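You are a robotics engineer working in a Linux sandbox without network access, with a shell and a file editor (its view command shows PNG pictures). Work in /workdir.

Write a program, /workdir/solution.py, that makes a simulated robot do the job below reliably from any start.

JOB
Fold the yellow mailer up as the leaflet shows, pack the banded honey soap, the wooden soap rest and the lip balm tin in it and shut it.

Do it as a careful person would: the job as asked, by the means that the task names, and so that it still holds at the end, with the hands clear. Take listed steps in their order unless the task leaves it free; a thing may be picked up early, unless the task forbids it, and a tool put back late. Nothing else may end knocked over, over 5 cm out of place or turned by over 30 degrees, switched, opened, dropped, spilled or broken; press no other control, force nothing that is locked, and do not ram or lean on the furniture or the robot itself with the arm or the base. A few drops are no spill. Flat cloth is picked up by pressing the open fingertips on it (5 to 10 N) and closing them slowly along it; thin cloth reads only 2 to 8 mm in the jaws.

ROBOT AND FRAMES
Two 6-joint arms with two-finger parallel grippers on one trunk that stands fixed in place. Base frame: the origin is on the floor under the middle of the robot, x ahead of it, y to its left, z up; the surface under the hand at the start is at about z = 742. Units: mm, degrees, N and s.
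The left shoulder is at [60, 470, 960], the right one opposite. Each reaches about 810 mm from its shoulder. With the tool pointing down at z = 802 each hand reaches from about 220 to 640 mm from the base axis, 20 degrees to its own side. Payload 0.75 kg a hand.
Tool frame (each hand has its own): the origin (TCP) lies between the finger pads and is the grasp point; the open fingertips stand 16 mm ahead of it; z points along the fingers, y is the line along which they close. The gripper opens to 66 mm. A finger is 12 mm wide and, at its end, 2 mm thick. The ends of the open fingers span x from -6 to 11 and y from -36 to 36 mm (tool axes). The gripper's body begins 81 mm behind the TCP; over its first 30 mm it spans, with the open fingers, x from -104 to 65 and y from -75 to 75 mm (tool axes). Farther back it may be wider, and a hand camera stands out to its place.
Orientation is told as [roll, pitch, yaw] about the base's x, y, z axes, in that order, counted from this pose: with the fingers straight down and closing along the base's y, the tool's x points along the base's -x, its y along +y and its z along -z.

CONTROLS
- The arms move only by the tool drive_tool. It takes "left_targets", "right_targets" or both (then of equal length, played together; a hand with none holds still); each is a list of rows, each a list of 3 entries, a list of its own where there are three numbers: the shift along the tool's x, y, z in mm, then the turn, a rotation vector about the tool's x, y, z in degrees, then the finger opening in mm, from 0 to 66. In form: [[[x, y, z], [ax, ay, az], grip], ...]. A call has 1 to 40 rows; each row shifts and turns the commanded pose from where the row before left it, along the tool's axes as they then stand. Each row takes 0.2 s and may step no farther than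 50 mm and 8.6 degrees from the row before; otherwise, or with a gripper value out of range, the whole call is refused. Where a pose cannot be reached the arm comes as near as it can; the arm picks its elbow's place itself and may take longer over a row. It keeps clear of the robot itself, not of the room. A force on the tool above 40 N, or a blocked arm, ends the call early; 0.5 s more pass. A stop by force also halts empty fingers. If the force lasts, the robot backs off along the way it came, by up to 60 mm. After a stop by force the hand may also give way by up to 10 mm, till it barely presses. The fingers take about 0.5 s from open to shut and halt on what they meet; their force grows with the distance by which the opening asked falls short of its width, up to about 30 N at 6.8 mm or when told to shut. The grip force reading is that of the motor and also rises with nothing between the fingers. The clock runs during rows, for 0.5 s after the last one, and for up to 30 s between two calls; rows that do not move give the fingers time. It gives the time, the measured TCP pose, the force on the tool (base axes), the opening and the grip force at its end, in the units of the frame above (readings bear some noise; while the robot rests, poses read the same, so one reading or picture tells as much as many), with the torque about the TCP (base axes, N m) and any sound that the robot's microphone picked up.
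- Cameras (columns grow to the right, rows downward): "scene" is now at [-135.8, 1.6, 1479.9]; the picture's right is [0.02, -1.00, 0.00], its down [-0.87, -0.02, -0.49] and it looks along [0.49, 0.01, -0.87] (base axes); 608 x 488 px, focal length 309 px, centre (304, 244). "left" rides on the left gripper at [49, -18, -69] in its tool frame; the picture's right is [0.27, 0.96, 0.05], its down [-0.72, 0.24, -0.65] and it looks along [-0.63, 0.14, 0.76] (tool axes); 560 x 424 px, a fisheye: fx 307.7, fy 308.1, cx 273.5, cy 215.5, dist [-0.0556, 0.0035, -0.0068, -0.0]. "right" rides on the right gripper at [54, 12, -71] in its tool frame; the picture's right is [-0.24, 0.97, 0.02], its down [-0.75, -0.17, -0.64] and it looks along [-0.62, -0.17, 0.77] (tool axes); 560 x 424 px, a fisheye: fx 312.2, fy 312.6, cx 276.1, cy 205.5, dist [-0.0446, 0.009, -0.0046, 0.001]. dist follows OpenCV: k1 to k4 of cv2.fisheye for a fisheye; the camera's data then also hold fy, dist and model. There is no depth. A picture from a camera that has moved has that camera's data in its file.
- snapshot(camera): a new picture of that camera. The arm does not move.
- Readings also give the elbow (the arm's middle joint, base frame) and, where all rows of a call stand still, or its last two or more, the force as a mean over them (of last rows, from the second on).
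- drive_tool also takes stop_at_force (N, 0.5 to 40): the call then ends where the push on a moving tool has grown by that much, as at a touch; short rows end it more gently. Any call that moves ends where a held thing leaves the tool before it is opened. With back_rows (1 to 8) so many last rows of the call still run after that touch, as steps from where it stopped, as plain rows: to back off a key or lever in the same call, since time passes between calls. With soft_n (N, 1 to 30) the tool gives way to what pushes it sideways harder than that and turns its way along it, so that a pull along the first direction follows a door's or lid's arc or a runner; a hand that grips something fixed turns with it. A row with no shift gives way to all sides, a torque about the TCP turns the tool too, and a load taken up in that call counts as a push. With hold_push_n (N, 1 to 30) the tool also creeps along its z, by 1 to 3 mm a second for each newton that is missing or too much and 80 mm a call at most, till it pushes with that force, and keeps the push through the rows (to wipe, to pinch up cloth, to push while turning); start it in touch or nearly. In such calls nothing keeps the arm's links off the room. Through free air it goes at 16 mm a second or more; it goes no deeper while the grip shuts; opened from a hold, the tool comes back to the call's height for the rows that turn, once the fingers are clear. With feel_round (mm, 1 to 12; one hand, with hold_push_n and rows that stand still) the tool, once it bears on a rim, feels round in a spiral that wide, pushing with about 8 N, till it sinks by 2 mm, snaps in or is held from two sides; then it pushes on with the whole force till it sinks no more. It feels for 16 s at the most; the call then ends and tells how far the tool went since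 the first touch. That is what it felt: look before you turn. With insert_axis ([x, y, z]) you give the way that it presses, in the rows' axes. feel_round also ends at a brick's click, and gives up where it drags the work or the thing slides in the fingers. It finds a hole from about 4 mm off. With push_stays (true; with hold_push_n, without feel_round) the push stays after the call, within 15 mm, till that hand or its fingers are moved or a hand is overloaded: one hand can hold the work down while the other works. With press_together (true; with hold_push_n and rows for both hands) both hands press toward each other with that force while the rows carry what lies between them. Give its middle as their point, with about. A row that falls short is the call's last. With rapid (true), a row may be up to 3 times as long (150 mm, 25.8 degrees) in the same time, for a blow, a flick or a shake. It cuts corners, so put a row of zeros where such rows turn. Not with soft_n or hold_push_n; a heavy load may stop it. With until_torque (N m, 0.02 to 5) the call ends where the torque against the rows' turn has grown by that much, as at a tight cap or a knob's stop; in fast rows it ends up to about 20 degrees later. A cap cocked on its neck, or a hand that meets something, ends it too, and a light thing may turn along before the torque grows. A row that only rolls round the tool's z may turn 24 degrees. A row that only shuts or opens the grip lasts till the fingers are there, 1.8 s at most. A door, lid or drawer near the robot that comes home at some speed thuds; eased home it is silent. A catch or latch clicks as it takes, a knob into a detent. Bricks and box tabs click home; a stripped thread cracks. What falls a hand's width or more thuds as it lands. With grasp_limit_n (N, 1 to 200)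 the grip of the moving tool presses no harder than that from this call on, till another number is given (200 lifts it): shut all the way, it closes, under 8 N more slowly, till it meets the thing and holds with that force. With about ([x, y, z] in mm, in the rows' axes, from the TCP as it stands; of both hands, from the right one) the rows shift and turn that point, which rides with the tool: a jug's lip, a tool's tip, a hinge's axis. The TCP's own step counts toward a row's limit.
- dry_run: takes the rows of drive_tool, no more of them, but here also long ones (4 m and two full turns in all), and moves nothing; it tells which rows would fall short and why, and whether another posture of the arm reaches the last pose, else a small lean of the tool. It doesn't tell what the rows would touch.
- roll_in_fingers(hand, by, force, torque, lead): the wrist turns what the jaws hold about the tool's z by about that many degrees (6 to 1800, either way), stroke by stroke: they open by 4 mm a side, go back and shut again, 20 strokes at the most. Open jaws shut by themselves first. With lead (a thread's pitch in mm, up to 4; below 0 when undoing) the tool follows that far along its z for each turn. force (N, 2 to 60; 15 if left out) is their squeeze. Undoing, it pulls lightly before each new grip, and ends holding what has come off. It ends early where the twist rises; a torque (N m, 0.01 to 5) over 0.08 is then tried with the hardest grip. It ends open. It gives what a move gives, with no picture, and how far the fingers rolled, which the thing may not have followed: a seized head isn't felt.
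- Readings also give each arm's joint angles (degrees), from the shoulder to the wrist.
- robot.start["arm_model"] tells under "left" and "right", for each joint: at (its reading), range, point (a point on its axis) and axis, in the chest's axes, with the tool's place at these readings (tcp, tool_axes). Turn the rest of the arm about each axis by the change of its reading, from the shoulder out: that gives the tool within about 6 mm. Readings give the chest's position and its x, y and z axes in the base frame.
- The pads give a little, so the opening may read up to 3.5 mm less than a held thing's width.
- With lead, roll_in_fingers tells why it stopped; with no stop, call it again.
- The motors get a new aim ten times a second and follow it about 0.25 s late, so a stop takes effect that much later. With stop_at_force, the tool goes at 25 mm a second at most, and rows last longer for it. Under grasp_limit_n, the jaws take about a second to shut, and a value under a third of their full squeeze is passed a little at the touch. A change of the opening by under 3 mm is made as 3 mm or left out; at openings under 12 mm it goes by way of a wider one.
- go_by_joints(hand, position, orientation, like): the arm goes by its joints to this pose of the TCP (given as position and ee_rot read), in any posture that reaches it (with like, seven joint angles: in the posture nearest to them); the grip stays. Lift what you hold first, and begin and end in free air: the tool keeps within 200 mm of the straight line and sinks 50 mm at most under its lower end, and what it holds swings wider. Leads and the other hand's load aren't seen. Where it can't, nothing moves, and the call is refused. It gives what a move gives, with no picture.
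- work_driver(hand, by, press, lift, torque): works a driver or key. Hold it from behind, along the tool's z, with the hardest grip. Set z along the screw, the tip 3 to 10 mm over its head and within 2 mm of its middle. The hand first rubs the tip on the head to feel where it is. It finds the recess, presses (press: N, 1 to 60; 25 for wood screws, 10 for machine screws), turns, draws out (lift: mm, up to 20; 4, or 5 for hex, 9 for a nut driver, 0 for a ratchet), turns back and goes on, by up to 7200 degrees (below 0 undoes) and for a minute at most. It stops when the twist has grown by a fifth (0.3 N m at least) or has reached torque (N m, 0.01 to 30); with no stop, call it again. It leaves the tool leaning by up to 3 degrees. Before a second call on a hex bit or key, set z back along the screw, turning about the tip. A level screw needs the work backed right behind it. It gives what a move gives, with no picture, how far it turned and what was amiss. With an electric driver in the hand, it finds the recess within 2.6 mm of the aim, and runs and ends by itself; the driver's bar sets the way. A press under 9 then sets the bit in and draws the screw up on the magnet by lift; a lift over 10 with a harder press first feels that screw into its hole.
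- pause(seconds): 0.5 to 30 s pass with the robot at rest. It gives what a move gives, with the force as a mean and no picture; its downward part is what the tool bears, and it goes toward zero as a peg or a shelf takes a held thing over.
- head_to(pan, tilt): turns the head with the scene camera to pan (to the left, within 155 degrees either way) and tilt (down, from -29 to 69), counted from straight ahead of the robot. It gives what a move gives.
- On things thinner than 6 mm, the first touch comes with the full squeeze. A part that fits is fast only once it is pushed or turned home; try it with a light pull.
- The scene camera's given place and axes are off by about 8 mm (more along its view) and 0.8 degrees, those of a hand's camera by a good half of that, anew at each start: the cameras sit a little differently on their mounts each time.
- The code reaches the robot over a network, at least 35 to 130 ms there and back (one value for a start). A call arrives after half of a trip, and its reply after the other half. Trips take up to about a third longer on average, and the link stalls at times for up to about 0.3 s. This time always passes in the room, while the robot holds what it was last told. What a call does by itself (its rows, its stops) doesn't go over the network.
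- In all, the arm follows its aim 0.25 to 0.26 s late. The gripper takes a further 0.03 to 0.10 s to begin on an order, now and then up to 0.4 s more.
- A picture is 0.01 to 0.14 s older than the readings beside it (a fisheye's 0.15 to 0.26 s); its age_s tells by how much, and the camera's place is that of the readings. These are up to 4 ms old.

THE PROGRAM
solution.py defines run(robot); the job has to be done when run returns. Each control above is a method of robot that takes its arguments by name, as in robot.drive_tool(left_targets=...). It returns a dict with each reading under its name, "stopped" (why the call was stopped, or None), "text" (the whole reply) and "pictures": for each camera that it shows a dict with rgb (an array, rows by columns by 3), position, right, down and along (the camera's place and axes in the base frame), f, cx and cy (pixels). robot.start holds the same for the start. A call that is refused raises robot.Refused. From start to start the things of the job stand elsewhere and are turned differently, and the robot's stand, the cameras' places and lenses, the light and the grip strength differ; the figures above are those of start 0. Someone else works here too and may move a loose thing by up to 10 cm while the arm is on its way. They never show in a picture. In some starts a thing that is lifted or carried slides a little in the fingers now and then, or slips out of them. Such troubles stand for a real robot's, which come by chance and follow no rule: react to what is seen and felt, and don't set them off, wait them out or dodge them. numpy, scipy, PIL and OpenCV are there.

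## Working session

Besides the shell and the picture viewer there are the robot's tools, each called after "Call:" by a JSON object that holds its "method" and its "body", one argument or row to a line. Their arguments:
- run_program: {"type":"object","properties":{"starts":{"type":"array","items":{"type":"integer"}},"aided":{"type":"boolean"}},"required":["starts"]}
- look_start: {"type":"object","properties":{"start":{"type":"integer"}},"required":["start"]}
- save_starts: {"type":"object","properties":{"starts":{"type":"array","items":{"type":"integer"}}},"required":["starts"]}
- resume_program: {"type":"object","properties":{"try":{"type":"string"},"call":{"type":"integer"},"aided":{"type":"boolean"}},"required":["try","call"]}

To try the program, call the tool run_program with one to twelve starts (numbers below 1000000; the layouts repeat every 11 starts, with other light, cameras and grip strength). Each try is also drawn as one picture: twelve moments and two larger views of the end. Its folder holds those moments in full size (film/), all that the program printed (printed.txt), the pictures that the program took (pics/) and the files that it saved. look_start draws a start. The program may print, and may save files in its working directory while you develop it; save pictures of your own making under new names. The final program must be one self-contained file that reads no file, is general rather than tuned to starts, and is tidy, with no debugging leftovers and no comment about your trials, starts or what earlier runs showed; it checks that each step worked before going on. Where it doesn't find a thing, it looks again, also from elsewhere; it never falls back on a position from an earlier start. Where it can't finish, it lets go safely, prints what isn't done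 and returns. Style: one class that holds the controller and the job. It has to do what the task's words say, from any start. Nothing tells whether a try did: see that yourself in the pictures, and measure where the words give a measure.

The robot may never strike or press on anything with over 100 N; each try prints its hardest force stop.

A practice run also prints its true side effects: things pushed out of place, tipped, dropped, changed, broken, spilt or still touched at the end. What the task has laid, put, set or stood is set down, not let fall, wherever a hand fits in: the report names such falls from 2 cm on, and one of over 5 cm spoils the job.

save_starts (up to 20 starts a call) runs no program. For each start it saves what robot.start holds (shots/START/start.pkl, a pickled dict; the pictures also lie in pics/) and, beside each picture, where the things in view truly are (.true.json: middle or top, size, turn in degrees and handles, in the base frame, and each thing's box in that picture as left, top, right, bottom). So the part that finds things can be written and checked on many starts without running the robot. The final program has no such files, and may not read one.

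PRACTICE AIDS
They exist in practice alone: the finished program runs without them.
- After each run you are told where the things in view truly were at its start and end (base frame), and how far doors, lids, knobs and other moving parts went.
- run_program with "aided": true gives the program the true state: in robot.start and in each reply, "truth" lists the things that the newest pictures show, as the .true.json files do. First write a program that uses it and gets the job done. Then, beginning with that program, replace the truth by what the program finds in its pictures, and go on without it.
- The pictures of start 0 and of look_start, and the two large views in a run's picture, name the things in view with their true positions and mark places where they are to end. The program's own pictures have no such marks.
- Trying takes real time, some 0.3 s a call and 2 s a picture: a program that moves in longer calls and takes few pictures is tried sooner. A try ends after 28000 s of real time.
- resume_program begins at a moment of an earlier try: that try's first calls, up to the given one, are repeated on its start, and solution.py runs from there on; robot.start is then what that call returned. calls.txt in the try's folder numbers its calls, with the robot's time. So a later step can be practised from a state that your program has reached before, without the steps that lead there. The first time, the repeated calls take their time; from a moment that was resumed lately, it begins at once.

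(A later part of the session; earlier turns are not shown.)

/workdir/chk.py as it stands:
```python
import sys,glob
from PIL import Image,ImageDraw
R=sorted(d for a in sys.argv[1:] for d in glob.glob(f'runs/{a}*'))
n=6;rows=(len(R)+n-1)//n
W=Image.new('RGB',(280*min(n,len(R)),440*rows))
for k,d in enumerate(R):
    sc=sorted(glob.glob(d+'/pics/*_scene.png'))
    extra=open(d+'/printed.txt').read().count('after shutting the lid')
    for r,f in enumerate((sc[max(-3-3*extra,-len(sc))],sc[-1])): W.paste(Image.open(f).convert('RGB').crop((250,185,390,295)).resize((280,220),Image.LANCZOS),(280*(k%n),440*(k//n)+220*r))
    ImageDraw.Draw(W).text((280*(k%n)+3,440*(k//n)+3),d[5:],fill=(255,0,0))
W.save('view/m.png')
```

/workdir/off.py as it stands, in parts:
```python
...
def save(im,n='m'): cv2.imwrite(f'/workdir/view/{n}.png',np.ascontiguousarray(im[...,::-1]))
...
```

Call:
{"method": "run_program", "body": {
  "starts": [150,151,152,153,154,155,156,157,158,159,160]
}}

```text
start 150: the program ran to its end; ended at 1136 s after 498 calls; force stops 0; side effects: none; picture: runs/091_start150/film.png
truly, at the start (base frame, mm): yellow mailer middle [315.0, -46.0, 746.0], turned -92.0 degrees; banded honey soap middle [414.0, 356.0, 756.0], turned 8.0 degrees; yellow mailer inside top [320.0, -46.0, 747.0], turned -92.0 degrees; wooden soap rest middle [434.0, -347.0, 753.0], turned 163.0 degrees; lip balm tin middle [307.0, -301.0, 753.0], turned -76.0 degrees; yellow mailer right back ear middle [395.0, -175.0, 746.0], turned to 0.0 degrees (shut 90.0, open 0.0); yellow mailer right wall top middle [310.0, -214.0, 746.0], turned to 0.0 degrees (shut 90.0, open 0.0); yellow mailer right outer wall middle [311.0, -181.0, 746.0], turned to 0.0 degrees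 (shut 90.0, open 0.0); yellow mailer right inner wall middle [308.0, -246.0, 746.0], turned to 0.0 degrees (shut 90.0, open 0.0); yellow mailer right lid wing middle [480.0, -167.0, 746.0], turned to 0.0 degrees (shut 90.0, open 0.0); yellow mailer right front ear middle [228.0, -169.0, 746.0], turned to -0.0 degrees (shut 90.0, open 0.0); yellow mailer left outer wall middle [320.0, 89.0, 746.0], turned to -0.0 degrees (shut 90.0, open 0.0); yellow mailer left front ear middle [236.0, 83.0, 746.0], turned to -0.0 degrees (shut 90.0, open 0.0); yellow mailer back wall middle [401.0, -49.0, 746.0], turned to -0.0 degrees (shut 90.0, open 0.0); yellow mailer left wall top middle [321.0, 122.0, 746.0], turned to 0.0 degrees (shut 90.0, open 0.0); yellow mailer front wall middle [231.0, -43.0, 746.0], turned to 0.0 degrees (shut 90.0, open 0.0)
truly, at the end (base frame, mm): yellow mailer right wall top middle [366.0, -100.0, 805.0], turned to 93.7 degrees (shut 90.0, open 0.0); yellow mailer left wall top middle [380.0, 103.0, 805.0], turned to 92.2 degrees (shut 90.0, open 0.0); yellow mailer right outer wall middle [366.0, -104.0, 776.0], turned to 89.6 degrees (shut 90.0, open 0.0); yellow mailer left outer wall middle [380.0, 106.0, 776.0], turned to 89.5 degrees (shut 90.0, open 0.0); yellow mailer right inner wall middle [366.0, -96.0, 776.0], turned to 85.6 degrees (shut 90.0, open 0.0); yellow mailer right lid wing middle [368.0, -89.0, 781.0], turned to 97.5 degrees (shut 90.0, open 0.0); yellow mailer left inner wall middle [380.0, 99.0, 776.0], turned to 87.1 degrees (shut 90.0, open 0.0); yellow mailer lid middle [373.0, 1.0, 803.0], turned to 91.2 degrees (shut 90.0, open 0.0); yellow mailer front wall middle [317.0, 5.0, 775.0], turned to 89.1 degrees (shut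 90.0, open 0.0)
truly, parts that move: yellow mailer right back ear turns from 90 (shut) to 0 (open) degrees: 0 at the start, 0 to 172 on the way, 89.5 at the end; yellow mailer right wall top turns from 90 (shut) to 0 (open) degrees: 0 at the start, 0 to 98.9 on the way, 93.7 at the end; yellow mailer right outer wall turns from 90 (shut) to 0 (open) degrees: 0 at the start, -0.6 to 90.5 on the way, 89.6 at the end; yellow mailer right inner wall turns from 90 (shut) to 0 (open) degrees: 0 at the start, 0 to 100 on the way, 85.6 at the end; yellow mailer right lid wing turns from 90 (shut) to 0 (open) degrees: 0 at the start, 0 to 167.2 on the way, 97.5 at the end; yellow mailer right front ear turns from 90 (shut) to 0 (open) degrees: -0 at the start, -75.1 to 172 on the way, 89.5 at the end; yellow mailer left outer wall turns from 90 (shut) to 0 (open) degrees: -0 at the start, -2.3 to 90.5 on the way, 89.5 at the end; yellow mailer left front ear turns from 90 (shut) to 0 (open) degrees: -0 at the start, -75.1 to 172 on the way, 89.5 at the end
Not right yet after drawing the blank into place.
Not right yet after folding the front wall.

start 151: the program ran to its end; ended at 1201 s after 573 calls; force stops 0; side effects: none; picture: runs/091_start151/film.png
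truly, at the start (base frame, mm): yellow mailer middle [359.0, 61.0, 737.0], turned -83.0 degrees; banded honey soap middle [392.0, 392.0, 746.0], turned 99.0 degrees; yellow mailer inside top [363.0, 61.0, 739.0], turned -83.0 degrees; wooden soap rest middle [529.0, -192.0, 744.0], turned -116.0 degrees; lip balm tin middle [343.0, -193.0, 745.0], turned -103.0 degrees; yellow mailer left wall top middle [341.0, 215.0, 737.0], turned to 0.0 degrees (shut 90.0, open 0.0); yellow mailer left outer wall middle [345.0, 184.0, 737.0], turned to -0.0 degrees (shut 90.0, open 0.0); yellow mailer left inner wall middle [337.0, 246.0, 737.0], turned to 0.0 degrees (shut 90.0, open 0.0); yellow mailer left back ear middle [426.0, 186.0, 737.0], turned to 0.0 degrees (shut 90.0, open 0.0); yellow mailer right wall top middle [377.0, -94.0, 737.0], turned to 0.0 degrees (shut 90.0, open 0.0); yellow mailer right outer wall middle [374.0, -63.0, 737.0], turned to -0.0 degrees (shut 90.0, open 0.0); yellow mailer left front ear middle [265.0, 167.0, 737.0], turned to -0.0 degrees (shut 90.0, open 0.0); yellow mailer right inner wall middle [381.0, -124.0, 737.0], turned to 0.0 degrees (shut 90.0, open 0.0); yellow mailer right front ear middle [292.0, -65.0, 737.0], turned to -0.0 degrees (shut 90.0, open 0.0); yellow mailer left lid wing middle [509.0, 184.0, 737.0], turned to 0.0 degrees (shut 90.0, open 0.0); yellow mailer right back ear middle [453.0, -46.0, 737.0], turned to 0.0 degrees (shut 90.0, open 0.0)
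truly, at the end (base frame, mm): yellow mailer middle [378.0, -4.0, 737.0], turned -90.0 degrees; banded honey soap middle [381.0, 35.0, 749.0], turned 1.0 degrees; yellow mailer inside top [382.0, -4.0, 739.0], turned -90.0 degrees; wooden soap rest middle [383.0, -40.0, 747.0], turned 1.0 degrees; lip balm tin middle [286.0, -263.0, 745.0], turned -102.0 degrees; yellow mailer right lid wing middle [432.0, -109.0, 846.0], turned to 0.2 degrees (shut 90.0, open 0.0); yellow mailer left lid wing middle [432.0, 102.0, 846.0], turned to 0.1 degrees (shut 90.0, open 0.0); yellow mailer left wall top middle [378.0, 90.0, 793.0], turned to 93.1 degrees (shut 90.0, open 0.0); yellow mailer right wall top middle [378.0, -97.0, 793.0], turned to 92.7 degrees (shut 90.0, open 0.0); yellow mailer left outer wall middle [378.0, 93.0, 765.0], turned to 89.5 degrees (shut 90.0, open 0.0); yellow mailer right outer wall middle [378.0, -100.0, 765.0], turned to 89.5 degrees (shut 90.0, open 0.0); yellow mailer left inner wall middle [378.0, 86.0, 765.0], turned to 86.1 degrees (shut 90.0, open 0.0); yellow mailer right inner wall middle [378.0, -93.0, 765.0], turned to 86.5 degrees (shut 90.0, open 0.0); yellow mailer tuck flap middle [432.0, -4.0, 923.0], turned to -0.0 degrees (shut 90.0, open 0.0); yellow mailer lid middle [432.0, -4.0, 846.0], turned to -0.6 degrees (shut 90.0, open 0.0); yellow mailer front wall middle [323.0, -4.0, 765.0], turned to 89.4 degrees (shut 90.0, open 0.0)
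truly, parts that move: yellow mailer left wall top turns from 90 (shut) to 0 (open) degrees: 0 at the start, 0 to 98.8 on the way, 93.1 at the end; yellow mailer left outer wall turns from 90 (shut) to 0 (open) degrees: -0 at the start, -1.2 to 90.5 on the way, 89.5 at the end; yellow mailer left inner wall turns from 90 (shut) to 0 (open) degrees: 0 at the start, 0 to 100.3 on the way, 86.1 at the end; yellow mailer left back ear turns from 90 (shut) to 0 (open) degrees: 0 at the start, -0.1 to 172 on the way, 89.5 at the end; yellow mailer right wall top turns from 90 (shut) to 0 (open) degrees: 0 at the start, 0 to 99.1 on the way, 92.7 at the end; yellow mailer right outer wall turns from 90 (shut) to 0 (open) degrees: -0 at the start, -0 to 90.6 on the way, 89.5 at the end; yellow mailer left front ear turns from 90 (shut) to 0 (open) degrees: -0 at the start, -77.8 to 172 on the way, 89.5 at the end; yellow mailer right inner wall turns from 90 (shut) to 0 (open) degrees: 0 at the start, 0 to 101.3 on the way, 86.5 at the end
While setting the lip balm tin aside: the fingers missed the lip balm tin.
Not right yet after folding the front wall.
While packing the lip balm tin: a hand was stopped on its way.
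Not right yet after packing the lip balm tin.
While packing the lip balm tin: a hand was stopped on its way.
Not right yet after packing the lip balm tin.
While packing the lip balm tin: a hand was stopped on its way.
Not right yet after packing the lip balm tin.
While packing the lip balm tin: a hand was stopped on its way.
Not right yet after packing the lip balm tin.
While packing the lip balm tin: a hand was stopped on its way.
Not right yet after packing the lip balm tin.
While packing the lip balm tin: a hand was stopped on its way.
Not right yet after packing the lip balm tin.
Stopped: packing the lip balm tin did not work. Not done: pack the lip balm tin, fold the left wing, fold the right wing, fold the tuck flap, shut the lid.

start 152: the program ran to its end; ended at 1253 s after 548 calls; force stops 0; side effects: none; picture: runs/091_start152/film.png
truly, at the start (base frame, mm): yellow mailer middle [364.0, 71.0, 732.0], turned -77.0 degrees; banded honey soap middle [410.0, 439.0, 742.0], turned 116.0 degrees; yellow mailer inside top [368.0, 72.0, 734.0], turned -77.0 degrees; wooden soap rest middle [544.0, -169.0, 740.0], turned -102.0 degrees; lip balm tin middle [427.0, -184.0, 739.0], turned -75.0 degrees; yellow mailer left outer wall middle [334.0, 205.0, 732.0], turned to -0.0 degrees (shut 90.0, open 0.0); yellow mailer left back ear middle [419.0, 214.0, 732.0], turned to 0.0 degrees (shut 90.0, open 0.0); yellow mailer left wall top middle [326.0, 238.0, 732.0], turned to 0.0 degrees (shut 90.0, open 0.0); yellow mailer left inner wall middle [319.0, 271.0, 732.0], turned to 0.0 degrees (shut 90.0, open 0.0); yellow mailer right front ear middle [310.0, -72.0, 732.0], turned to -0.0 degrees (shut 90.0, open 0.0); yellow mailer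 left front ear middle [253.0, 177.0, 732.0], turned to -0.0 degrees (shut 90.0, open 0.0); yellow mailer right wall top middle [402.0, -96.0, 732.0], turned to 0.0 degrees (shut 90.0, open 0.0); yellow mailer right outer wall middle [395.0, -63.0, 732.0], turned to 0.0 degrees (shut 90.0, open 0.0); yellow mailer right inner wall middle [410.0, -129.0, 732.0], turned to 0.0 degrees (shut 90.0, open 0.0); yellow mailer back wall middle [448.0, 90.0, 732.0], turned to -0.0 degrees (shut 90.0, open 0.0); yellow mailer left lid wing middle [505.0, 224.0, 732.0], turned to 0.0 degrees (shut 90.0, open 0.0)
truly, at the end (base frame, mm): yellow mailer right wall top middle [367.0, -100.0, 794.0], turned to 92.7 degrees (shut 90.0, open 0.0); yellow mailer left wall top middle [378.0, 106.0, 794.0], turned to 93.3 degrees (shut 90.0, open 0.0); yellow mailer right outer wall middle [367.0, -104.0, 763.0], turned to 89.6 degrees (shut 90.0, open 0.0); yellow mailer left outer wall middle [378.0, 109.0, 763.0], turned to 89.6 degrees (shut 90.0, open 0.0); yellow mailer right inner wall middle [367.0, -96.0, 763.0], turned to 86.6 degrees (shut 90.0, open 0.0); yellow mailer left inner wall middle [378.0, 102.0, 763.0], turned to 86.0 degrees (shut 90.0, open 0.0); yellow mailer lid middle [373.0, 3.0, 792.0], turned to 91.5 degrees (shut 90.0, open 0.0); yellow mailer front wall middle [317.0, 6.0, 763.0], turned to 89.3 degrees (shut 90.0, open 0.0); kitchen roll middle [433.0, 637.0, 846.0], turned -45.0 degrees; mailer leaflet middle [735.0, 425.0, 864.0], turned -74.0 degrees; carrot soap middle [390.0, -243.0, 474.0], turned -87.0 degrees; charcoal soap middle [395.0, -297.0, 474.0], turned -85.0 degrees; lavender soap middle [401.0, -351.0, 474.0], turned -83.0 degrees
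truly, parts that move: yellow mailer left outer wall turns from 90 (shut) to 0 (open) degrees: -0 at the start, -2.6 to 90.5 on the way, 89.6 at the end; yellow mailer left back ear turns from 90 (shut) to 0 (open) degrees: 0 at the start, -0.1 to 172 on the way, 89.5 at the end; yellow mailer left wall top turns from 90 (shut) to 0 (open) degrees: 0 at the start, 0 to 99 on the way, 93.3 at the end; yellow mailer left inner wall turns from 90 (shut) to 0 (open) degrees: 0 at the start, 0 to 100.4 on the way, 86 at the end; yellow mailer right front ear turns from 90 (shut) to 0 (open) degrees: -0 at the start, -74.2 to 172 on the way, 89.5 at the end; yellow mailer left front ear turns from 90 (shut) to 0 (open) degrees: -0 at the start, -74.2 to 172 on the way, 89.5 at the end; yellow mailer right wall top turns from 90 (shut) to 0 (open) degrees: 0 at the start, 0 to 99.1 on the way, 92.7 at the end; yellow mailer right outer wall turns from 90 (shut) to 0 (open) degrees: 0 at the start, 0 to 90.4 on the way, 89.6 at the end
Not right yet after drawing the blank into place.
Not right yet after folding the front wall.

start 153: the program ran to its end; ended at 1246 s after 545 calls; force stops 0; side effects: none; picture: runs/091_start153/film.png
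truly, at the start (base frame, mm): yellow mailer middle [368.0, 118.0, 733.0], turned -85.0 degrees; banded honey soap middle [434.0, 523.0, 742.0], turned 175.0 degrees; yellow mailer inside top [373.0, 118.0, 734.0], turned -85.0 degrees; wooden soap rest middle [546.0, -174.0, 740.0], turned -18.0 degrees; lip balm tin middle [383.0, -188.0, 741.0], turned -109.0 degrees; yellow mailer right inner wall middle [384.0, -73.0, 733.0], turned to 0.0 degrees (shut 90.0, open 0.0); yellow mailer right wall top middle [382.0, -43.0, 733.0], turned to 0.0 degrees (shut 90.0, open 0.0); yellow mailer right outer wall middle [379.0, -12.0, 733.0], turned to -0.0 degrees (shut 90.0, open 0.0); yellow mailer right front ear middle [297.0, -12.0, 733.0], turned to -0.0 degrees (shut 90.0, open 0.0); yellow mailer left back ear middle [440.0, 248.0, 733.0], turned to 0.0 degrees (shut 90.0, open 0.0); yellow mailer left lid wing middle [524.0, 243.0, 733.0], turned to 0.0 degrees (shut 90.0, open 0.0); yellow mailer left inner wall middle [353.0, 310.0, 733.0], turned to 0.0 degrees (shut 90.0, open 0.0); yellow mailer left wall top middle [355.0, 279.0, 733.0], turned to 0.0 degrees (shut 90.0, open 0.0); yellow mailer left outer wall middle [358.0, 248.0, 733.0], turned to -0.0 degrees (shut 90.0, open 0.0); yellow mailer right back ear middle [460.0, 2.0, 733.0], turned to 0.0 degrees (shut 90.0, open 0.0); yellow mailer front wall middle [286.0, 111.0, 733.0], turned to 0.0 degrees (shut 90.0, open 0.0)
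truly, at the end (base frame, mm): yellow mailer right wall top middle [363.0, -101.0, 788.0], turned to 92.9 degrees (shut 90.0, open 0.0); yellow mailer left wall top middle [376.0, 98.0, 788.0], turned to 92.7 degrees (shut 90.0, open 0.0); yellow mailer right outer wall middle [363.0, -104.0, 761.0], turned to 89.5 degrees (shut 90.0, open 0.0); yellow mailer left outer wall middle [376.0, 101.0, 761.0], turned to 89.5 degrees (shut 90.0, open 0.0); yellow mailer right inner wall middle [364.0, -97.0, 761.0], turned to 86.4 degrees (shut 90.0, open 0.0); yellow mailer right lid wing middle [365.0, -90.0, 766.0], turned to 97.2 degrees (shut 90.0, open 0.0); yellow mailer left inner wall middle [376.0, 94.0, 761.0], turned to 86.5 degrees (shut 90.0, open 0.0); yellow mailer lid middle [370.0, -1.0, 786.0], turned to 91.2 degrees (shut 90.0, open 0.0); yellow mailer front wall middle [314.0, 2.0, 760.0], turned to 89.1 degrees (shut 90.0, open 0.0); surface cleaner bottle middle [724.0, -278.0, 844.0], turned 138.0 degrees; kitchen roll middle [292.0, 665.0, 846.0], turned -111.0 degrees; charcoal soap middle [383.0, -277.0, 476.0], turned -87.0 degrees; carrot soap middle [381.0, -222.0, 476.0], turned -89.0 degrees; lavender soap middle [386.0, -332.0, 476.0], turned -85.0 degrees
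truly, parts that move: yellow mailer right inner wall turns from 90 (shut) to 0 (open) degrees: 0 at the start, 0 to 101.2 on the way, 86.4 at the end; yellow mailer right wall top turns from 90 (shut) to 0 (open) degrees: 0 at the start, 0 to 98.2 on the way, 92.9 at the end; yellow mailer right outer wall turns from 90 (shut) to 0 (open) degrees: -0 at the start, -0.7 to 90.5 on the way, 89.5 at the end; yellow mailer right front ear turns from 90 (shut) to 0 (open) degrees: -0 at the start, -69 to 172 on the way, 89.5 at the end; yellow mailer left back ear turns from 90 (shut) to 0 (open) degrees: 0 at the start, -0.1 to 172 on the way, 89.5 at the end; yellow mailer left lid wing turns from 90 (shut) to 0 (open) degrees: 0 at the start, 0 to 167.1 on the way, 97.7 at the end; yellow mailer left inner wall turns from 90 (shut) to 0 (open) degrees: 0 at the start, 0 to 108.2 on the way, 86.5 at the end; yellow mailer left wall top turns from 90 (shut) to 0 (open) degrees: 0 at the start, 0 to 98.8 on the way, 92.7 at the end
Not right yet after drawing the blank into place.
While packing the banded honey soap: a thing slipped out of the fingers.
Not right yet after packing the banded honey soap.

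start 154: the program ran to its end; ended at 1122 s after 487 calls; force stops 0; side effects: none; picture: runs/091_start154/film.png
truly, at the start (base frame, mm): yellow mailer middle [333.0, -40.0, 744.0], turned -99.0 degrees; banded honey soap middle [450.0, 317.0, 753.0], turned 56.0 degrees; yellow mailer inside top [337.0, -41.0, 745.0], turned -99.0 degrees; wooden soap rest middle [491.0, -316.0, 751.0], turned 89.0 degrees; lip balm tin middle [370.0, -297.0, 752.0], turned -73.0 degrees; yellow mailer right back ear middle [397.0, -180.0, 744.0], turned to 0.0 degrees (shut 90.0, open 0.0); yellow mailer right wall top middle [305.0, -209.0, 744.0], turned to 0.0 degrees (shut 90.0, open 0.0); yellow mailer right outer wall middle [311.0, -175.0, 744.0], turned to 0.0 degrees (shut 90.0, open 0.0); yellow mailer right inner wall middle [300.0, -242.0, 744.0], turned to 0.0 degrees (shut 90.0, open 0.0); yellow mailer right lid wing middle [486.0, -184.0, 744.0], turned to 0.0 degrees (shut 90.0, open 0.0); yellow mailer left outer wall middle [355.0, 95.0, 744.0], turned to -0.0 degrees (shut 90.0, open 0.0); yellow mailer right front ear middle [227.0, -152.0, 744.0], turned to -0.0 degrees (shut 90.0, open 0.0); yellow mailer left wall top middle [360.0, 128.0, 744.0], turned to 0.0 degrees (shut 90.0, open 0.0); yellow mailer back wall middle [419.0, -55.0, 744.0], turned to -0.0 degrees (shut 90.0, open 0.0); yellow mailer left front ear middle [268.0, 99.0, 744.0], turned to -0.0 degrees (shut 90.0, open 0.0); yellow mailer left back ear middle [438.0, 72.0, 744.0], turned to 0.0 degrees (shut 90.0, open 0.0)
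truly, at the end (base frame, mm): yellow mailer left wall top middle [362.0, 104.0, 805.0], turned to 87.1 degrees (shut 90.0, open 0.0); yellow mailer right wall top middle [361.0, -102.0, 805.0], turned to 91.1 degrees (shut 90.0, open 0.0); yellow mailer right outer wall middle [361.0, -106.0, 775.0], turned to 89.6 degrees (shut 90.0, open 0.0); yellow mailer left outer wall middle [362.0, 107.0, 775.0], turned to 89.6 degrees (shut 90.0, open 0.0); yellow mailer left inner wall middle [362.0, 100.0, 775.0], turned to 92.2 degrees (shut 90.0, open 0.0); yellow mailer right inner wall middle [361.0, -98.0, 775.0], turned to 88.2 degrees (shut 90.0, open 0.0); yellow mailer lid middle [362.0, 1.0, 803.0], turned to 91.1 degrees (shut 90.0, open 0.0); yellow mailer front wall middle [304.0, 1.0, 774.0], turned to 89.1 degrees (shut 90.0, open 0.0); surface cleaner bottle middle [467.0, 537.0, 855.0], turned 35.0 degrees; mailer leaflet middle [698.0, 383.0, 875.0], turned -90.0 degrees; soda crystals tub middle [711.0, -449.0, 798.0], turned -81.0 degrees
truly, parts that move: yellow mailer right back ear turns from 90 (shut) to 0 (open) degrees: 0 at the start, 0 to 172 on the way, 89.5 at the end; yellow mailer right wall top turns from 90 (shut) to 0 (open) degrees: 0 at the start, 0 to 98.2 on the way, 91.1 at the end; yellow mailer right outer wall turns from 90 (shut) to 0 (open) degrees: 0 at the start, -1 to 90.5 on the way, 89.6 at the end; yellow mailer right inner wall turns from 90 (shut) to 0 (open) degrees: 0 at the start, 0 to 109.3 on the way, 88.2 at the end; yellow mailer right lid wing turns from 90 (shut) to 0 (open) degrees: 0 at the start, 0 to 167.2 on the way, 98.1 at the end; yellow mailer left outer wall turns from 90 (shut) to 0 (open) degrees: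 -0 at the start, -2.5 to 90.5 on the way, 89.6 at the end; yellow mailer right front ear turns from 90 (shut) to 0 (open) degrees: -0 at the start, -71.5 to 172 on the way, 89.5 at the end; yellow mailer left wall top turns from 90 (shut) to 0 (open) degrees: 0 at the start, 0 to 98.1 on the way, 87.1 at the end

start 155: the program ran to its end; ended at 1228 s after 535 calls; force stops 0; side effects: none; picture: runs/091_start155/film.png
truly, at the start (base frame, mm): yellow mailer middle [423.0, 119.0, 744.0], turned -65.0 degrees; banded honey soap middle [352.0, 433.0, 753.0], turned 85.0 degrees; yellow mailer inside top [426.0, 121.0, 745.0], turned -65.0 degrees; wooden soap rest middle [537.0, -208.0, 751.0], turned -123.0 degrees; lip balm tin middle [364.0, -221.0, 751.0], turned -66.0 degrees; yellow mailer left outer wall middle [366.0, 241.0, 744.0], turned to -0.0 degrees (shut 90.0, open 0.0); yellow mailer left wall top middle [353.0, 271.0, 744.0], turned to 0.0 degrees (shut 90.0, open 0.0); yellow mailer left back ear middle [441.0, 264.0, 744.0], turned to 0.0 degrees (shut 90.0, open 0.0); yellow mailer left inner wall middle [339.0, 299.0, 744.0], turned to 0.0 degrees (shut 90.0, open 0.0); yellow mailer left front ear middle [301.0, 199.0, 744.0], turned to -0.0 degrees (shut 90.0, open 0.0); yellow mailer left lid wing middle [516.0, 290.0, 744.0], turned to 0.0 degrees (shut 90.0, open 0.0); yellow mailer back wall middle [495.0, 153.0, 744.0], turned to -0.0 degrees (shut 90.0, open 0.0); yellow mailer front wall middle [352.0, 86.0, 744.0], turned to -0.0 degrees (shut 90.0, open 0.0); yellow mailer right front ear middle [405.0, -26.0, 744.0], turned to -0.0 degrees (shut 90.0, open 0.0); yellow mailer lid middle [565.0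, 185.0, 744.0], turned to -0.0 degrees (shut 90.0, open 0.0); yellow mailer right wall top middle [494.0, -32.0, 744.0], turned to 0.0 degrees (shut 90.0, open 0.0)
truly, at the end (base frame, mm): yellow mailer left wall top middle [373.0, 105.0, 801.0], turned to 93.8 degrees (shut 90.0, open 0.0); yellow mailer right wall top middle [370.0, -99.0, 801.0], turned to 93.0 degrees (shut 90.0, open 0.0); yellow mailer left outer wall middle [373.0, 109.0, 773.0], turned to 89.5 degrees (shut 90.0, open 0.0); yellow mailer right outer wall middle [370.0, -102.0, 773.0], turned to 89.5 degrees (shut 90.0, open 0.0); yellow mailer left inner wall middle [373.0, 102.0, 773.0], turned to 85.5 degrees (shut 90.0, open 0.0); yellow mailer right inner wall middle [370.0, -95.0, 773.0], turned to 86.3 degrees (shut 90.0, open 0.0); yellow mailer lid middle [372.0, 3.0, 799.0], turned to 91.4 degrees (shut 90.0, open 0.0); yellow mailer front wall middle [321.0, 4.0, 772.0], turned to 89.1 degrees (shut 90.0, open 0.0); surface cleaner bottle middle [484.0, 630.0, 854.0], turned -107.0 degrees; soda crystals tub middle [715.0, -339.0, 798.0], turned 99.0 degrees
truly, parts that move: yellow mailer left outer wall turns from 90 (shut) to 0 (open) degrees: -0 at the start, -1.2 to 90.5 on the way, 89.5 at the end; yellow mailer left wall top turns from 90 (shut) to 0 (open) degrees: 0 at the start, 0 to 99.3 on the way, 93.8 at the end; yellow mailer left back ear turns from 90 (shut) to 0 (open) degrees: 0 at the start, -0.1 to 172 on the way, 89.4 at the end; yellow mailer left inner wall turns from 90 (shut) to 0 (open) degrees: 0 at the start, 0 to 99.7 on the way, 85.5 at the end; yellow mailer left front ear turns from 90 (shut) to 0 (open) degrees: -0 at the start, -73.5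 to 172 on the way, 89.4 at the end; yellow mailer left lid wing turns from 90 (shut) to 0 (open) degrees: 0 at the start, 0 to 167.8 on the way, 98.4 at the end; yellow mailer back wall turns from 90 (shut) to 0 (open) degrees: -0 at the start, -0 to 135.6 on the way, 91.3 at the end; yellow mailer front wall turns from 90 (shut) to 0 (open) degrees: -0 at the start, -15.1 to 161.2 on the way, 89.1 at the end
Not right yet after drawing the blank into place.
Not right yet after folding the front wall.

start 156: the program ran to its end; ended at 1252 s after 567 calls; force stops 0; side effects: none; picture: runs/091_start156/film.png
truly, at the start (base frame, mm): yellow mailer middle [325.0, -34.0, 741.0], turned -122.0 degrees; banded honey soap middle [470.0, 340.0, 750.0], turned -89.0 degrees; yellow mailer inside top [328.0, -37.0, 742.0], turned -122.0 degrees; wooden soap rest middle [403.0, -341.0, 748.0], turned -111.0 degrees; lip balm tin middle [329.0, -299.0, 748.0], turned -118.0 degrees; yellow mailer right lid wing middle [414.0, -216.0, 741.0], turned to 0.0 degrees (shut 90.0, open 0.0); yellow mailer left outer wall middle [392.0, 73.0, 741.0], turned to -0.0 degrees (shut 90.0, open 0.0); yellow mailer left front ear middle [314.0, 110.0, 741.0], turned to -0.0 degrees (shut 90.0, open 0.0); yellow mailer right back ear middle [335.0, -178.0, 741.0], turned to 0.0 degrees (shut 90.0, open 0.0); yellow mailer left wall top middle [410.0, 103.0, 741.0], turned to 0.0 degrees (shut 90.0, open 0.0); yellow mailer front wall middle [252.0, 11.0, 741.0], turned to 0.0 degrees (shut 90.0, open 0.0); yellow mailer left inner wall middle [428.0, 131.0, 741.0], turned to 0.0 degrees (shut 90.0, open 0.0); yellow mailer left back ear middle [459.0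, 20.0, 741.0], turned to 0.0 degrees (shut 90.0, open 0.0); yellow mailer back wall middle [398.0, -80.0, 741.0], turned to -0.0 degrees (shut 90.0, open 0.0); yellow mailer lid middle [470.0, -125.0, 741.0], turned to -0.0 degrees (shut 90.0, open 0.0); yellow mailer tuck flap middle [539.0, -168.0, 741.0], turned to -0.0 degrees (shut 90.0, open 0.0)
truly, at the end (base frame, mm): yellow mailer right wall top middle [359.0, -93.0, 803.0], turned to 93.0 degrees (shut 90.0, open 0.0); yellow mailer left wall top middle [370.0, 92.0, 803.0], turned to 93.7 degrees (shut 90.0, open 0.0); yellow mailer right outer wall middle [359.0, -96.0, 772.0], turned to 89.6 degrees (shut 90.0, open 0.0); yellow mailer left outer wall middle [370.0, 95.0, 772.0], turned to 89.6 degrees (shut 90.0, open 0.0); yellow mailer right inner wall middle [359.0, -89.0, 772.0], turned to 86.3 degrees (shut 90.0, open 0.0); yellow mailer right lid wing middle [360.0, -82.0, 778.0], turned to 97.2 degrees (shut 90.0, open 0.0); yellow mailer left inner wall middle [370.0, 88.0, 772.0], turned to 85.7 degrees (shut 90.0, open 0.0); yellow mailer lid middle [365.0, -1.0, 801.0], turned to 91.2 degrees (shut 90.0, open 0.0); yellow mailer front wall middle [309.0, 3.0, 772.0], turned to 89.2 degrees (shut 90.0, open 0.0); surface cleaner bottle middle [544.0, -536.0, 852.0], turned 90.0 degrees; kitchen roll middle [594.0, 495.0, 854.0], turned -21.0 degrees
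truly, parts that move: yellow mailer right lid wing turns from 90 (shut) to 0 (open) degrees: 0 at the start, 0 to 166.3 on the way, 97.2 at the end; yellow mailer left outer wall turns from 90 (shut) to 0 (open) degrees: -0 at the start, -3 to 90.5 on the way, 89.6 at the end; yellow mailer left front ear turns from 90 (shut) to 0 (open) degrees: -0 at the start, -76.6 to 172 on the way, 89.5 at the end; yellow mailer right back ear turns from 90 (shut) to 0 (open) degrees: 0 at the start, 0 to 172 on the way, 89.5 at the end; yellow mailer left wall top turns from 90 (shut) to 0 (open) degrees: 0 at the start, 0 to 99.1 on the way, 93.7 at the end; yellow mailer front wall turns from 90 (shut) to 0 (open) degrees: 0 at the start, -21 to 162.2 on the way, 89.2 at the end; yellow mailer left inner wall turns from 90 (shut) to 0 (open) degrees: 0 at the start, 0 to 107.9 on the way, 85.7 at the end; yellow mailer left back ear turns from 90 (shut) to 0 (open) degrees: 0 at the start, -0.2 to 172 on the way, 89.5 at the end
Not right yet after drawing the blank into place.
Not right yet after folding the front wall.
While packing the wooden soap rest: a thing slipped out of the fingers.
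Not right yet after packing the wooden soap rest.

start 157: the program ran to its end; ended at 1221 s after 531 calls; force stops 0; side effects: none; picture: runs/091_start157/film.png
truly, at the start (base frame, mm): yellow mailer middle [354.0, 41.0, 741.0], turned -91.0 degrees; banded honey soap middle [450.0, 353.0, 751.0], turned -13.0 degrees; yellow mailer inside top [359.0, 41.0, 742.0], turned -91.0 degrees; wooden soap rest middle [540.0, -209.0, 747.0], turned -3.0 degrees; lip balm tin middle [330.0, -267.0, 748.0], turned -117.0 degrees; yellow mailer right wall top middle [353.0, -110.0, 741.0], turned to 0.0 degrees (shut 90.0, open 0.0); yellow mailer right inner wall middle [353.0, -140.0, 741.0], turned to 0.0 degrees (shut 90.0, open 0.0); yellow mailer right outer wall middle [353.0, -80.0, 741.0], turned to -0.0 degrees (shut 90.0, open 0.0); yellow mailer right front ear middle [271.0, -73.0, 741.0], turned to -0.0 degrees (shut 90.0, open 0.0); yellow mailer right back ear middle [435.0, -75.0, 741.0], turned to 0.0 degrees (shut 90.0, open 0.0); yellow mailer front wall middle [271.0, 42.0, 741.0], turned to 0.0 degrees (shut 90.0, open 0.0); yellow mailer back wall middle [438.0, 40.0, 741.0], turned to -0.0 degrees (shut 90.0, open 0.0); yellow mailer left front ear middle [274.0, 156.0, 741.0], turned to -0.0 degrees (shut 90.0, open 0.0); yellow mailer right lid wing middle [519.0, -62.0, 741.0], turned to 0.0 degrees (shut 90.0, open 0.0); yellow mailer left outer wall middle [356.0, 161.0, 741.0], turned to -0.0 degrees (shut 90.0, open 0.0); yellow mailer left wall top middle [356.0, 191.0, 741.0], turned to 0.0 degrees (shut 90.0, open 0.0)
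truly, at the end (base frame, mm): yellow mailer right wall top middle [370.0, -98.0, 794.0], turned to 92.6 degrees (shut 90.0, open 0.0); yellow mailer left wall top middle [388.0, 81.0, 794.0], turned to 93.2 degrees (shut 90.0, open 0.0); yellow mailer right outer wall middle [370.0, -101.0, 768.0], turned to 89.5 degrees (shut 90.0, open 0.0); yellow mailer left outer wall middle [388.0, 85.0, 768.0], turned to 89.5 degrees (shut 90.0, open 0.0); yellow mailer right inner wall middle [370.0, -94.0, 768.0], turned to 86.6 degrees (shut 90.0, open 0.0); yellow mailer right lid wing middle [372.0, -87.0, 773.0], turned to 98.6 degrees (shut 90.0, open 0.0); yellow mailer left inner wall middle [387.0, 78.0, 768.0], turned to 86.1 degrees (shut 90.0, open 0.0); yellow mailer lid middle [379.0, -8.0, 792.0], turned to 91.4 degrees (shut 90.0, open 0.0); yellow mailer front wall middle [322.0, -3.0, 767.0], turned to 89.4 degrees (shut 90.0, open 0.0); kitchen roll middle [717.0, -378.0, 854.0], turned 3.0 degrees
truly, parts that move: yellow mailer right wall top turns from 90 (shut) to 0 (open) degrees: 0 at the start, 0 to 98.3 on the way, 92.6 at the end; yellow mailer right inner wall turns from 90 (shut) to 0 (open) degrees: 0 at the start, 0 to 109.2 on the way, 86.6 at the end; yellow mailer right outer wall turns from 90 (shut) to 0 (open) degrees: -0 at the start, -0 to 90.6 on the way, 89.5 at the end; yellow mailer right front ear turns from 90 (shut) to 0 (open) degrees: -0 at the start, -76.4 to 172 on the way, 89.5 at the end; yellow mailer right back ear turns from 90 (shut) to 0 (open) degrees: 0 at the start, 0 to 172 on the way, 89.5 at the end; yellow mailer front wall turns from 90 (shut) to 0 (open) degrees: 0 at the start, -21.6 to 162.1 on the way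, 89.4 at the end; yellow mailer back wall turns from 90 (shut) to 0 (open) degrees: -0 at the start, -0 to 137.8 on the way, 91 at the end; yellow mailer left front ear turns from 90 (shut) to 0 (open) degrees: -0 at the start, -76.4 to 172 on the way, 89.5 at the end
Not right yet after folding the front wall.

start 158: the program ran to its end; ended at 1180 s after 509 calls; force stops 0; side effects: none; picture: runs/091_start158/film.png
truly, at the start (base frame, mm): yellow mailer middle [389.0, -14.0, 750.0], turned -120.0 degrees; banded honey soap middle [460.0, 401.0, 759.0], turned 129.0 degrees; yellow mailer inside top [393.0, -16.0, 751.0], turned -120.0 degrees; wooden soap rest middle [558.0, -280.0, 757.0], turned 13.0 degrees; lip balm tin middle [410.0, -237.0, 758.0], turned -116.0 degrees; yellow mailer right back ear middle [400.0, -159.0, 750.0], turned to 0.0 degrees (shut 90.0, open 0.0); yellow mailer right wall top middle [307.0, -156.0, 750.0], turned to 0.0 degrees (shut 90.0, open 0.0); yellow mailer right inner wall middle [290.0, -185.0, 750.0], turned to 0.0 degrees (shut 90.0, open 0.0); yellow mailer right outer wall middle [324.0, -127.0, 750.0], turned to -0.0 degrees (shut 90.0, open 0.0); yellow mailer right lid wing middle [478.0, -194.0, 750.0], turned to 0.0 degrees (shut 90.0, open 0.0); yellow mailer left front ear middle [379.0, 130.0, 750.0], turned to -0.0 degrees (shut 90.0, open 0.0); yellow mailer right front ear middle [258.0, -77.0, 750.0], turned to -0.0 degrees (shut 90.0, open 0.0); yellow mailer front wall middle [317.0, 27.0, 750.0], turned to 0.0 degrees (shut 90.0, open 0.0); yellow mailer back wall middle [462.0, -57.0, 750.0], turned to -0.0 degrees (shut 90.0, open 0.0); yellow mailer left outer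 wall middle [455.0, 98.0, 750.0], turned to -0.0 degrees (shut 90.0, open 0.0); yellow mailer left wall top middle [472.0, 127.0, 750.0], turned to 0.0 degrees (shut 90.0, open 0.0)
truly, at the end (base frame, mm): yellow mailer right wall top middle [354.0, -101.0, 811.0], turned to 93.0 degrees (shut 90.0, open 0.0); yellow mailer left wall top middle [365.0, 92.0, 810.0], turned to 93.7 degrees (shut 90.0, open 0.0); yellow mailer right outer wall middle [353.0, -105.0, 780.0], turned to 89.6 degrees (shut 90.0, open 0.0); yellow mailer left outer wall middle [365.0, 95.0, 780.0], turned to 89.6 degrees (shut 90.0, open 0.0); yellow mailer right inner wall middle [354.0, -97.0, 780.0], turned to 86.3 degrees (shut 90.0, open 0.0); yellow mailer left inner wall middle [365.0, 88.0, 780.0], turned to 85.6 degrees (shut 90.0, open 0.0); yellow mailer lid middle [360.0, -5.0, 808.0], turned to 91.4 degrees (shut 90.0, open 0.0); yellow mailer front wall middle [306.0, -2.0, 780.0], turned to 89.2 degrees (shut 90.0, open 0.0); surface cleaner bottle middle [403.0, 588.0, 861.0], turned -3.0 degrees; mailer leaflet middle [762.0, 354.0, 881.0], turned -81.0 degrees; carrot soap middle [391.0, -309.0, 490.0], turned -94.0 degrees
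truly, parts that move: yellow mailer right back ear turns from 90 (shut) to 0 (open) degrees: 0 at the start, 0 to 172 on the way, 89.5 at the end; yellow mailer right wall top turns from 90 (shut) to 0 (open) degrees: 0 at the start, 0 to 98.1 on the way, 93 at the end; yellow mailer right inner wall turns from 90 (shut) to 0 (open) degrees: 0 at the start, 0 to 109.4 on the way, 86.3 at the end; yellow mailer right outer wall turns from 90 (shut) to 0 (open) degrees: -0 at the start, -0.5 to 90.5 on the way, 89.6 at the end; yellow mailer right lid wing turns from 90 (shut) to 0 (open) degrees: 0 at the start, 0 to 165.8 on the way, 96.8 at the end; yellow mailer left front ear turns from 90 (shut) to 0 (open) degrees: -0 at the start, -75.5 to 172 on the way, 89.5 at the end; yellow mailer right front ear turns from 90 (shut) to 0 (open) degrees: -0 at the start, -75.5 to 172 on the way, 89.5 at the end; yellow mailer front wall turns from 90 (shut) to 0 (open) degrees: 0 at the start, -17.9 to 161.7 on the way, 89.2 at the end
Not right yet after drawing the blank into place.
Not right yet after folding the front wall.

start 159: the program ran to its end; ended at 1250 s after 539 calls; force stops 0; side effects: none; picture: runs/091_start159/film.png
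truly, at the start (base frame, mm): yellow mailer middle [359.0, 95.0, 743.0], turned -140.0 degrees; banded honey soap middle [340.0, 411.0, 752.0], turned -4.0 degrees; yellow mailer inside top [361.0, 92.0, 744.0], turned -140.0 degrees; wooden soap rest middle [499.0, -246.0, 750.0], turned -101.0 degrees; lip balm tin middle [368.0, -230.0, 750.0], turned -104.0 degrees; yellow mailer left front ear middle [390.0, 235.0, 743.0], turned to -0.0 degrees (shut 90.0, open 0.0); yellow mailer left wall top middle [480.0, 199.0, 743.0], turned to 0.0 degrees (shut 90.0, open 0.0); yellow mailer left outer wall middle [453.0, 176.0, 743.0], turned to -0.0 degrees (shut 90.0, open 0.0); yellow mailer left inner wall middle [506.0, 221.0, 743.0], turned to 0.0 degrees (shut 90.0, open 0.0); yellow mailer front wall middle [302.0, 162.0, 743.0], turned to 0.0 degrees (shut 90.0, open 0.0); yellow mailer left back ear middle [502.0, 104.0, 743.0], turned to 0.0 degrees (shut 90.0, open 0.0); yellow mailer back wall middle [416.0, 29.0, 743.0], turned to -0.0 degrees (shut 90.0, open 0.0); yellow mailer right back ear middle [327.0, -44.0, 743.0], turned to 0.0 degrees (shut 90.0, open 0.0); yellow mailer right wall top middle [237.0, -8.0, 743.0], turned to -0.0 degrees (shut 90.0, open 0.0); yellow mailer right inner wall middle [211.0, -30.0, 743.0], turned to -0.0 degrees (shut 90.0, open 0.0); yellow mailer right outer wall middle [264.0, 15.0, 743.0], turned to -0.0 degrees (shut 90.0, open 0.0)
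truly, at the end (base frame, mm): yellow mailer right wall top middle [367.0, -98.0, 806.0], turned to 93.3 degrees (shut 90.0, open 0.0); yellow mailer left wall top middle [373.0, 82.0, 806.0], turned to 92.9 degrees (shut 90.0, open 0.0); yellow mailer right outer wall middle [367.0, -101.0, 775.0], turned to 89.6 degrees (shut 90.0, open 0.0); yellow mailer left outer wall middle [373.0, 85.0, 775.0], turned to 89.6 degrees (shut 90.0, open 0.0); yellow mailer right inner wall middle [367.0, -94.0, 775.0], turned to 86.1 degrees (shut 90.0, open 0.0); yellow mailer left inner wall middle [373.0, 78.0, 775.0], turned to 86.5 degrees (shut 90.0, open 0.0); yellow mailer lid middle [370.0, -8.0, 803.0], turned to 91.2 degrees (shut 90.0, open 0.0); yellow mailer front wall middle [313.0, -6.0, 774.0], turned to 89.2 degrees (shut 90.0, open 0.0); surface cleaner bottle middle [373.0, 606.0, 854.0], turned 84.0 degrees; kitchen roll middle [685.0, -407.0, 856.0], turned -75.0 degrees; mailer leaflet middle [658.0, 461.0, 874.0], turned -78.0 degrees
truly, parts that move: yellow mailer left front ear turns from 90 (shut) to 0 (open) degrees: -0 at the start, -77.2 to 172 on the way, 89.5 at the end; yellow mailer left wall top turns from 90 (shut) to 0 (open) degrees: 0 at the start, 0 to 99 on the way, 92.9 at the end; yellow mailer left outer wall turns from 90 (shut) to 0 (open) degrees: -0 at the start, -2.7 to 90.4 on the way, 89.6 at the end; yellow mailer left inner wall turns from 90 (shut) to 0 (open) degrees: 0 at the start, 0 to 100.6 on the way, 86.5 at the end; yellow mailer front wall turns from 90 (shut) to 0 (open) degrees: 0 at the start, -23.7 to 162.3 on the way, 89.2 at the end; yellow mailer left back ear turns from 90 (shut) to 0 (open) degrees: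 0 at the start, -0.3 to 172 on the way, 89.5 at the end; yellow mailer back wall turns from 90 (shut) to 0 (open) degrees: -0 at the start, -0 to 137.7 on the way, 91.2 at the end; yellow mailer right back ear turns from 90 (shut) to 0 (open) degrees: 0 at the start, 0 to 172 on the way, 89.5 at the end
Not right yet after drawing the blank into place.
Not right yet after folding the front wall.

start 160: the program ran to its end; ended at 1287 s after 552 calls; force stops 0; side effects: none; picture: runs/091_start160/film.png
truly, at the start (base frame, mm): yellow mailer middle [333.0, 129.0, 747.0], turned -94.0 degrees; banded honey soap middle [392.0, 418.0, 756.0], turned 119.0 degrees; yellow mailer inside top [337.0, 128.0, 748.0], turned -94.0 degrees; wooden soap rest middle [506.0, -208.0, 754.0], turned 25.0 degrees; lip balm tin middle [343.0, -194.0, 754.0], turned -85.0 degrees; yellow mailer left back ear middle [425.0, 244.0, 747.0], turned to 0.0 degrees (shut 90.0, open 0.0); yellow mailer left outer wall middle [342.0, 258.0, 747.0], turned to -0.0 degrees (shut 90.0, open 0.0); yellow mailer left wall top middle [344.0, 290.0, 747.0], turned to 0.0 degrees (shut 90.0, open 0.0); yellow mailer left inner wall middle [346.0, 322.0, 747.0], turned to 0.0 degrees (shut 90.0, open 0.0); yellow mailer back wall middle [418.0, 123.0, 747.0], turned to -0.0 degrees (shut 90.0, open 0.0); yellow mailer left lid wing middle [510.0, 227.0, 747.0], turned to 0.0 degrees (shut 90.0, open 0.0); yellow mailer left front ear middle [257.0, 255.0, 747.0], turned to -0.0 degrees (shut 90.0, open 0.0); yellow mailer right inner wall middle [320.0, -64.0, 747.0], turned to 0.0 degrees (shut 90.0, open 0.0); yellow mailer right wall top middle [322.0, -33.0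, 747.0], turned to 0.0 degrees (shut 90.0, open 0.0); yellow mailer right outer wall middle [325.0, 0.0, 747.0], turned to -0.0 degrees (shut 90.0, open 0.0); yellow mailer lid middle [502.0, 118.0, 747.0], turned to -0.0 degrees (shut 90.0, open 0.0)
truly, at the end (base frame, mm): yellow mailer right wall top middle [374.0, -108.0, 805.0], turned to 92.2 degrees (shut 90.0, open 0.0); yellow mailer left wall top middle [383.0, 85.0, 804.0], turned to 93.3 degrees (shut 90.0, open 0.0); yellow mailer right outer wall middle [374.0, -112.0, 776.0], turned to 89.5 degrees (shut 90.0, open 0.0); yellow mailer right inner wall middle [374.0, -105.0, 776.0], turned to 87.1 degrees (shut 90.0, open 0.0); yellow mailer left outer wall middle [383.0, 89.0, 776.0], turned to 89.5 degrees (shut 90.0, open 0.0); yellow mailer right lid wing middle [375.0, -97.0, 781.0], turned to 99.3 degrees (shut 90.0, open 0.0); yellow mailer left inner wall middle [383.0, 82.0, 776.0], turned to 86.0 degrees (shut 90.0, open 0.0); yellow mailer lid middle [379.0, -12.0, 802.0], turned to 91.1 degrees (shut 90.0, open 0.0); yellow mailer front wall middle [322.0, -9.0, 775.0], turned to 89.2 degrees (shut 90.0, open 0.0); soda crystals tub middle [633.0, -362.0, 801.0], turned 115.0 degrees; kitchen roll middle [406.0, 653.0, 860.0], turned -84.0 degrees
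truly, parts that move: yellow mailer left back ear turns from 90 (shut) to 0 (open) degrees: 0 at the start, -0.1 to 172 on the way, 89.5 at the end; yellow mailer left outer wall turns from 90 (shut) to 0 (open) degrees: -0 at the start, -1 to 90.5 on the way, 89.5 at the end; yellow mailer left wall top turns from 90 (shut) to 0 (open) degrees: 0 at the start, 0 to 99 on the way, 93.3 at the end; yellow mailer left inner wall turns from 90 (shut) to 0 (open) degrees: 0 at the start, 0 to 99.5 on the way, 86 at the end; yellow mailer back wall turns from 90 (shut) to 0 (open) degrees: -0 at the start, -0 to 135.6 on the way, 91.3 at the end; yellow mailer left lid wing turns from 90 (shut) to 0 (open) degrees: 0 at the start, 0 to 167.2 on the way, 98.6 at the end; yellow mailer left front ear turns from 90 (shut) to 0 (open) degrees: -0 at the start, -76 to 172 on the way, 89.5 at the end; yellow mailer right inner wall turns from 90 (shut) to 0 (open) degrees: 0 at the start, 0 to 102 on the way, 87.1 at the end
Not right yet after drawing the blank into place.
Not right yet after folding the front wall.
Not right yet after folding the right lid wing.
```

```bash
cd /workdir; python3 chk.py 091 && python3 -c "
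from PIL import Image
im=Image.open('view/m.png');im.resize((im.width*3//4,im.height*3//4),Image.LANCZOS).save('view/m.png')"; sed -n '455,492p' runs/091_start151/calls.txt | awk '{printf "%s:%s:%s ",$1,$2,substr($4,1,4)}'; cat src/b_kin.py
```

```text
455:1016.2:driv 456:1017.3:paus 457:1017.4:snap 458:1020.0:driv 459:1021.0:driv 460:1022.4:driv 461:1023.5:driv 462:1024.7:driv 463:1025.5:driv 464:1028.0:driv 465:1030.8:driv 466:1032.7:go_b 467:1035.1:driv 468:1037.8:driv 469:1039.3:go_b 470:1041.3:driv 471:1041.4:snap 472:1041.6:snap 473:1041.7:snap 474:1045.0:driv 475:1045.2:snap 476:1049.9:driv 477:1051.9:driv 478:1053.0:driv 479:1054.1:paus 480:1054.2:snap 481:1056.9:driv 482:1058.3:driv 483:1059.3:driv 484:1060.5:driv 485:1061.4:driv 486:1063.8:driv 487:1066.7:driv 488:1068.6:go_b 489:1071.1:driv 490:1073.7:driv 491:1075.2:go_b 492:1077.2:driv     # ------------------------------------------------------------------ kinematics

    @staticmethod
    def forward(hand, q):
        """TCP position and tool axes at these joint angles."""
        upper = turn(2, q[0]) @ turn(1, q[1])
        fore = upper @ turn(1, q[2])
        axes = fore @ turn(2, q[3]) @ turn(1, q[4]) @ turn(2, q[5])
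        return SHOULDER * [1, SIDE[hand], 1] + upper @ UPPER_ARM + fore[:, 2] * FOREARM + axes[:, 2] * HAND, axes

    @staticmethod
    def inverse(hand, position, axes, near):
        """Joint angles of a TCP pose, elbow up and the wrist nearest to the posture given.

        With the tool pointing about down its roll is not counted, so that a wide roll does not flip the wrist."""
        w = position - axes[:, 2] * HAND - SHOULDER * [1, SIDE[hand], 1]
        upper, span = np.linalg.norm(UPPER_ARM), np.linalg.norm(w)
        crank = np.arctan2(UPPER_ARM[0], UPPER_ARM[2])
        bend = np.arccos(np.clip((span ** 2 - upper ** 2 - FOREARM ** 2) / (2 * upper * FOREARM), -1, 1))
        lean = np.arctan2(np.hypot(w[0], w[1]), w[2]) - np.arctan2(FOREARM * np.sin(bend), upper + FOREARM * np.cos(bend))
        arm = np.degrees([np.arctan2(w[1], w[0]), lean - crank, bend + crank])
        m = (turn(2, arm[0]) @ turn(1, arm[1] + arm[2])).T @ axes
        wrist = np.degrees([np.arctan2(m[1, 2], m[0, 2]), np.arccos(np.clip(m[2, 2], -1, 1)), np.arctan2(m[2, 1], -m[2, 0])])
        flipped = (wrist * [1, -1, 1] + [360, 180, 360]) % 360 - 180
        counted = 2 if axes[2, 2] < -0.95 else 3
        return np.r_[arm, min((wrist, flipped), key=lambda c: np.abs(c - near[3:])[:counted].sum())]

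    def read_pose(self, hand):
        roll, pitch, yaw = self.reading[hand + "_ee_rot"]
        return np.array(self.reading[hand + "_position"]), turn(2, yaw) @ turn(1, pitch) @ turn(0, roll) @ TOOL_DOWN

    def read_joints(self, hand):
        """The motors' joint angles, with the same sense of turning for both arms."""
        told = np.delete(self.reading[hand + "_joint angles"], 2) * np.where([1, 0, 0, 1, 0, 1], -SIDE[hand], 1)
        return self.inverse(hand, *self.read_pose(hand), told)

    def tip(self, hand):
        """Where the middle of the fingertips truly is, and the true tool axes."""
        position, axes = self.forward(hand, self.read_joints(hand) + self.zero[hand])
        return position + axes @ TIP, axes
```

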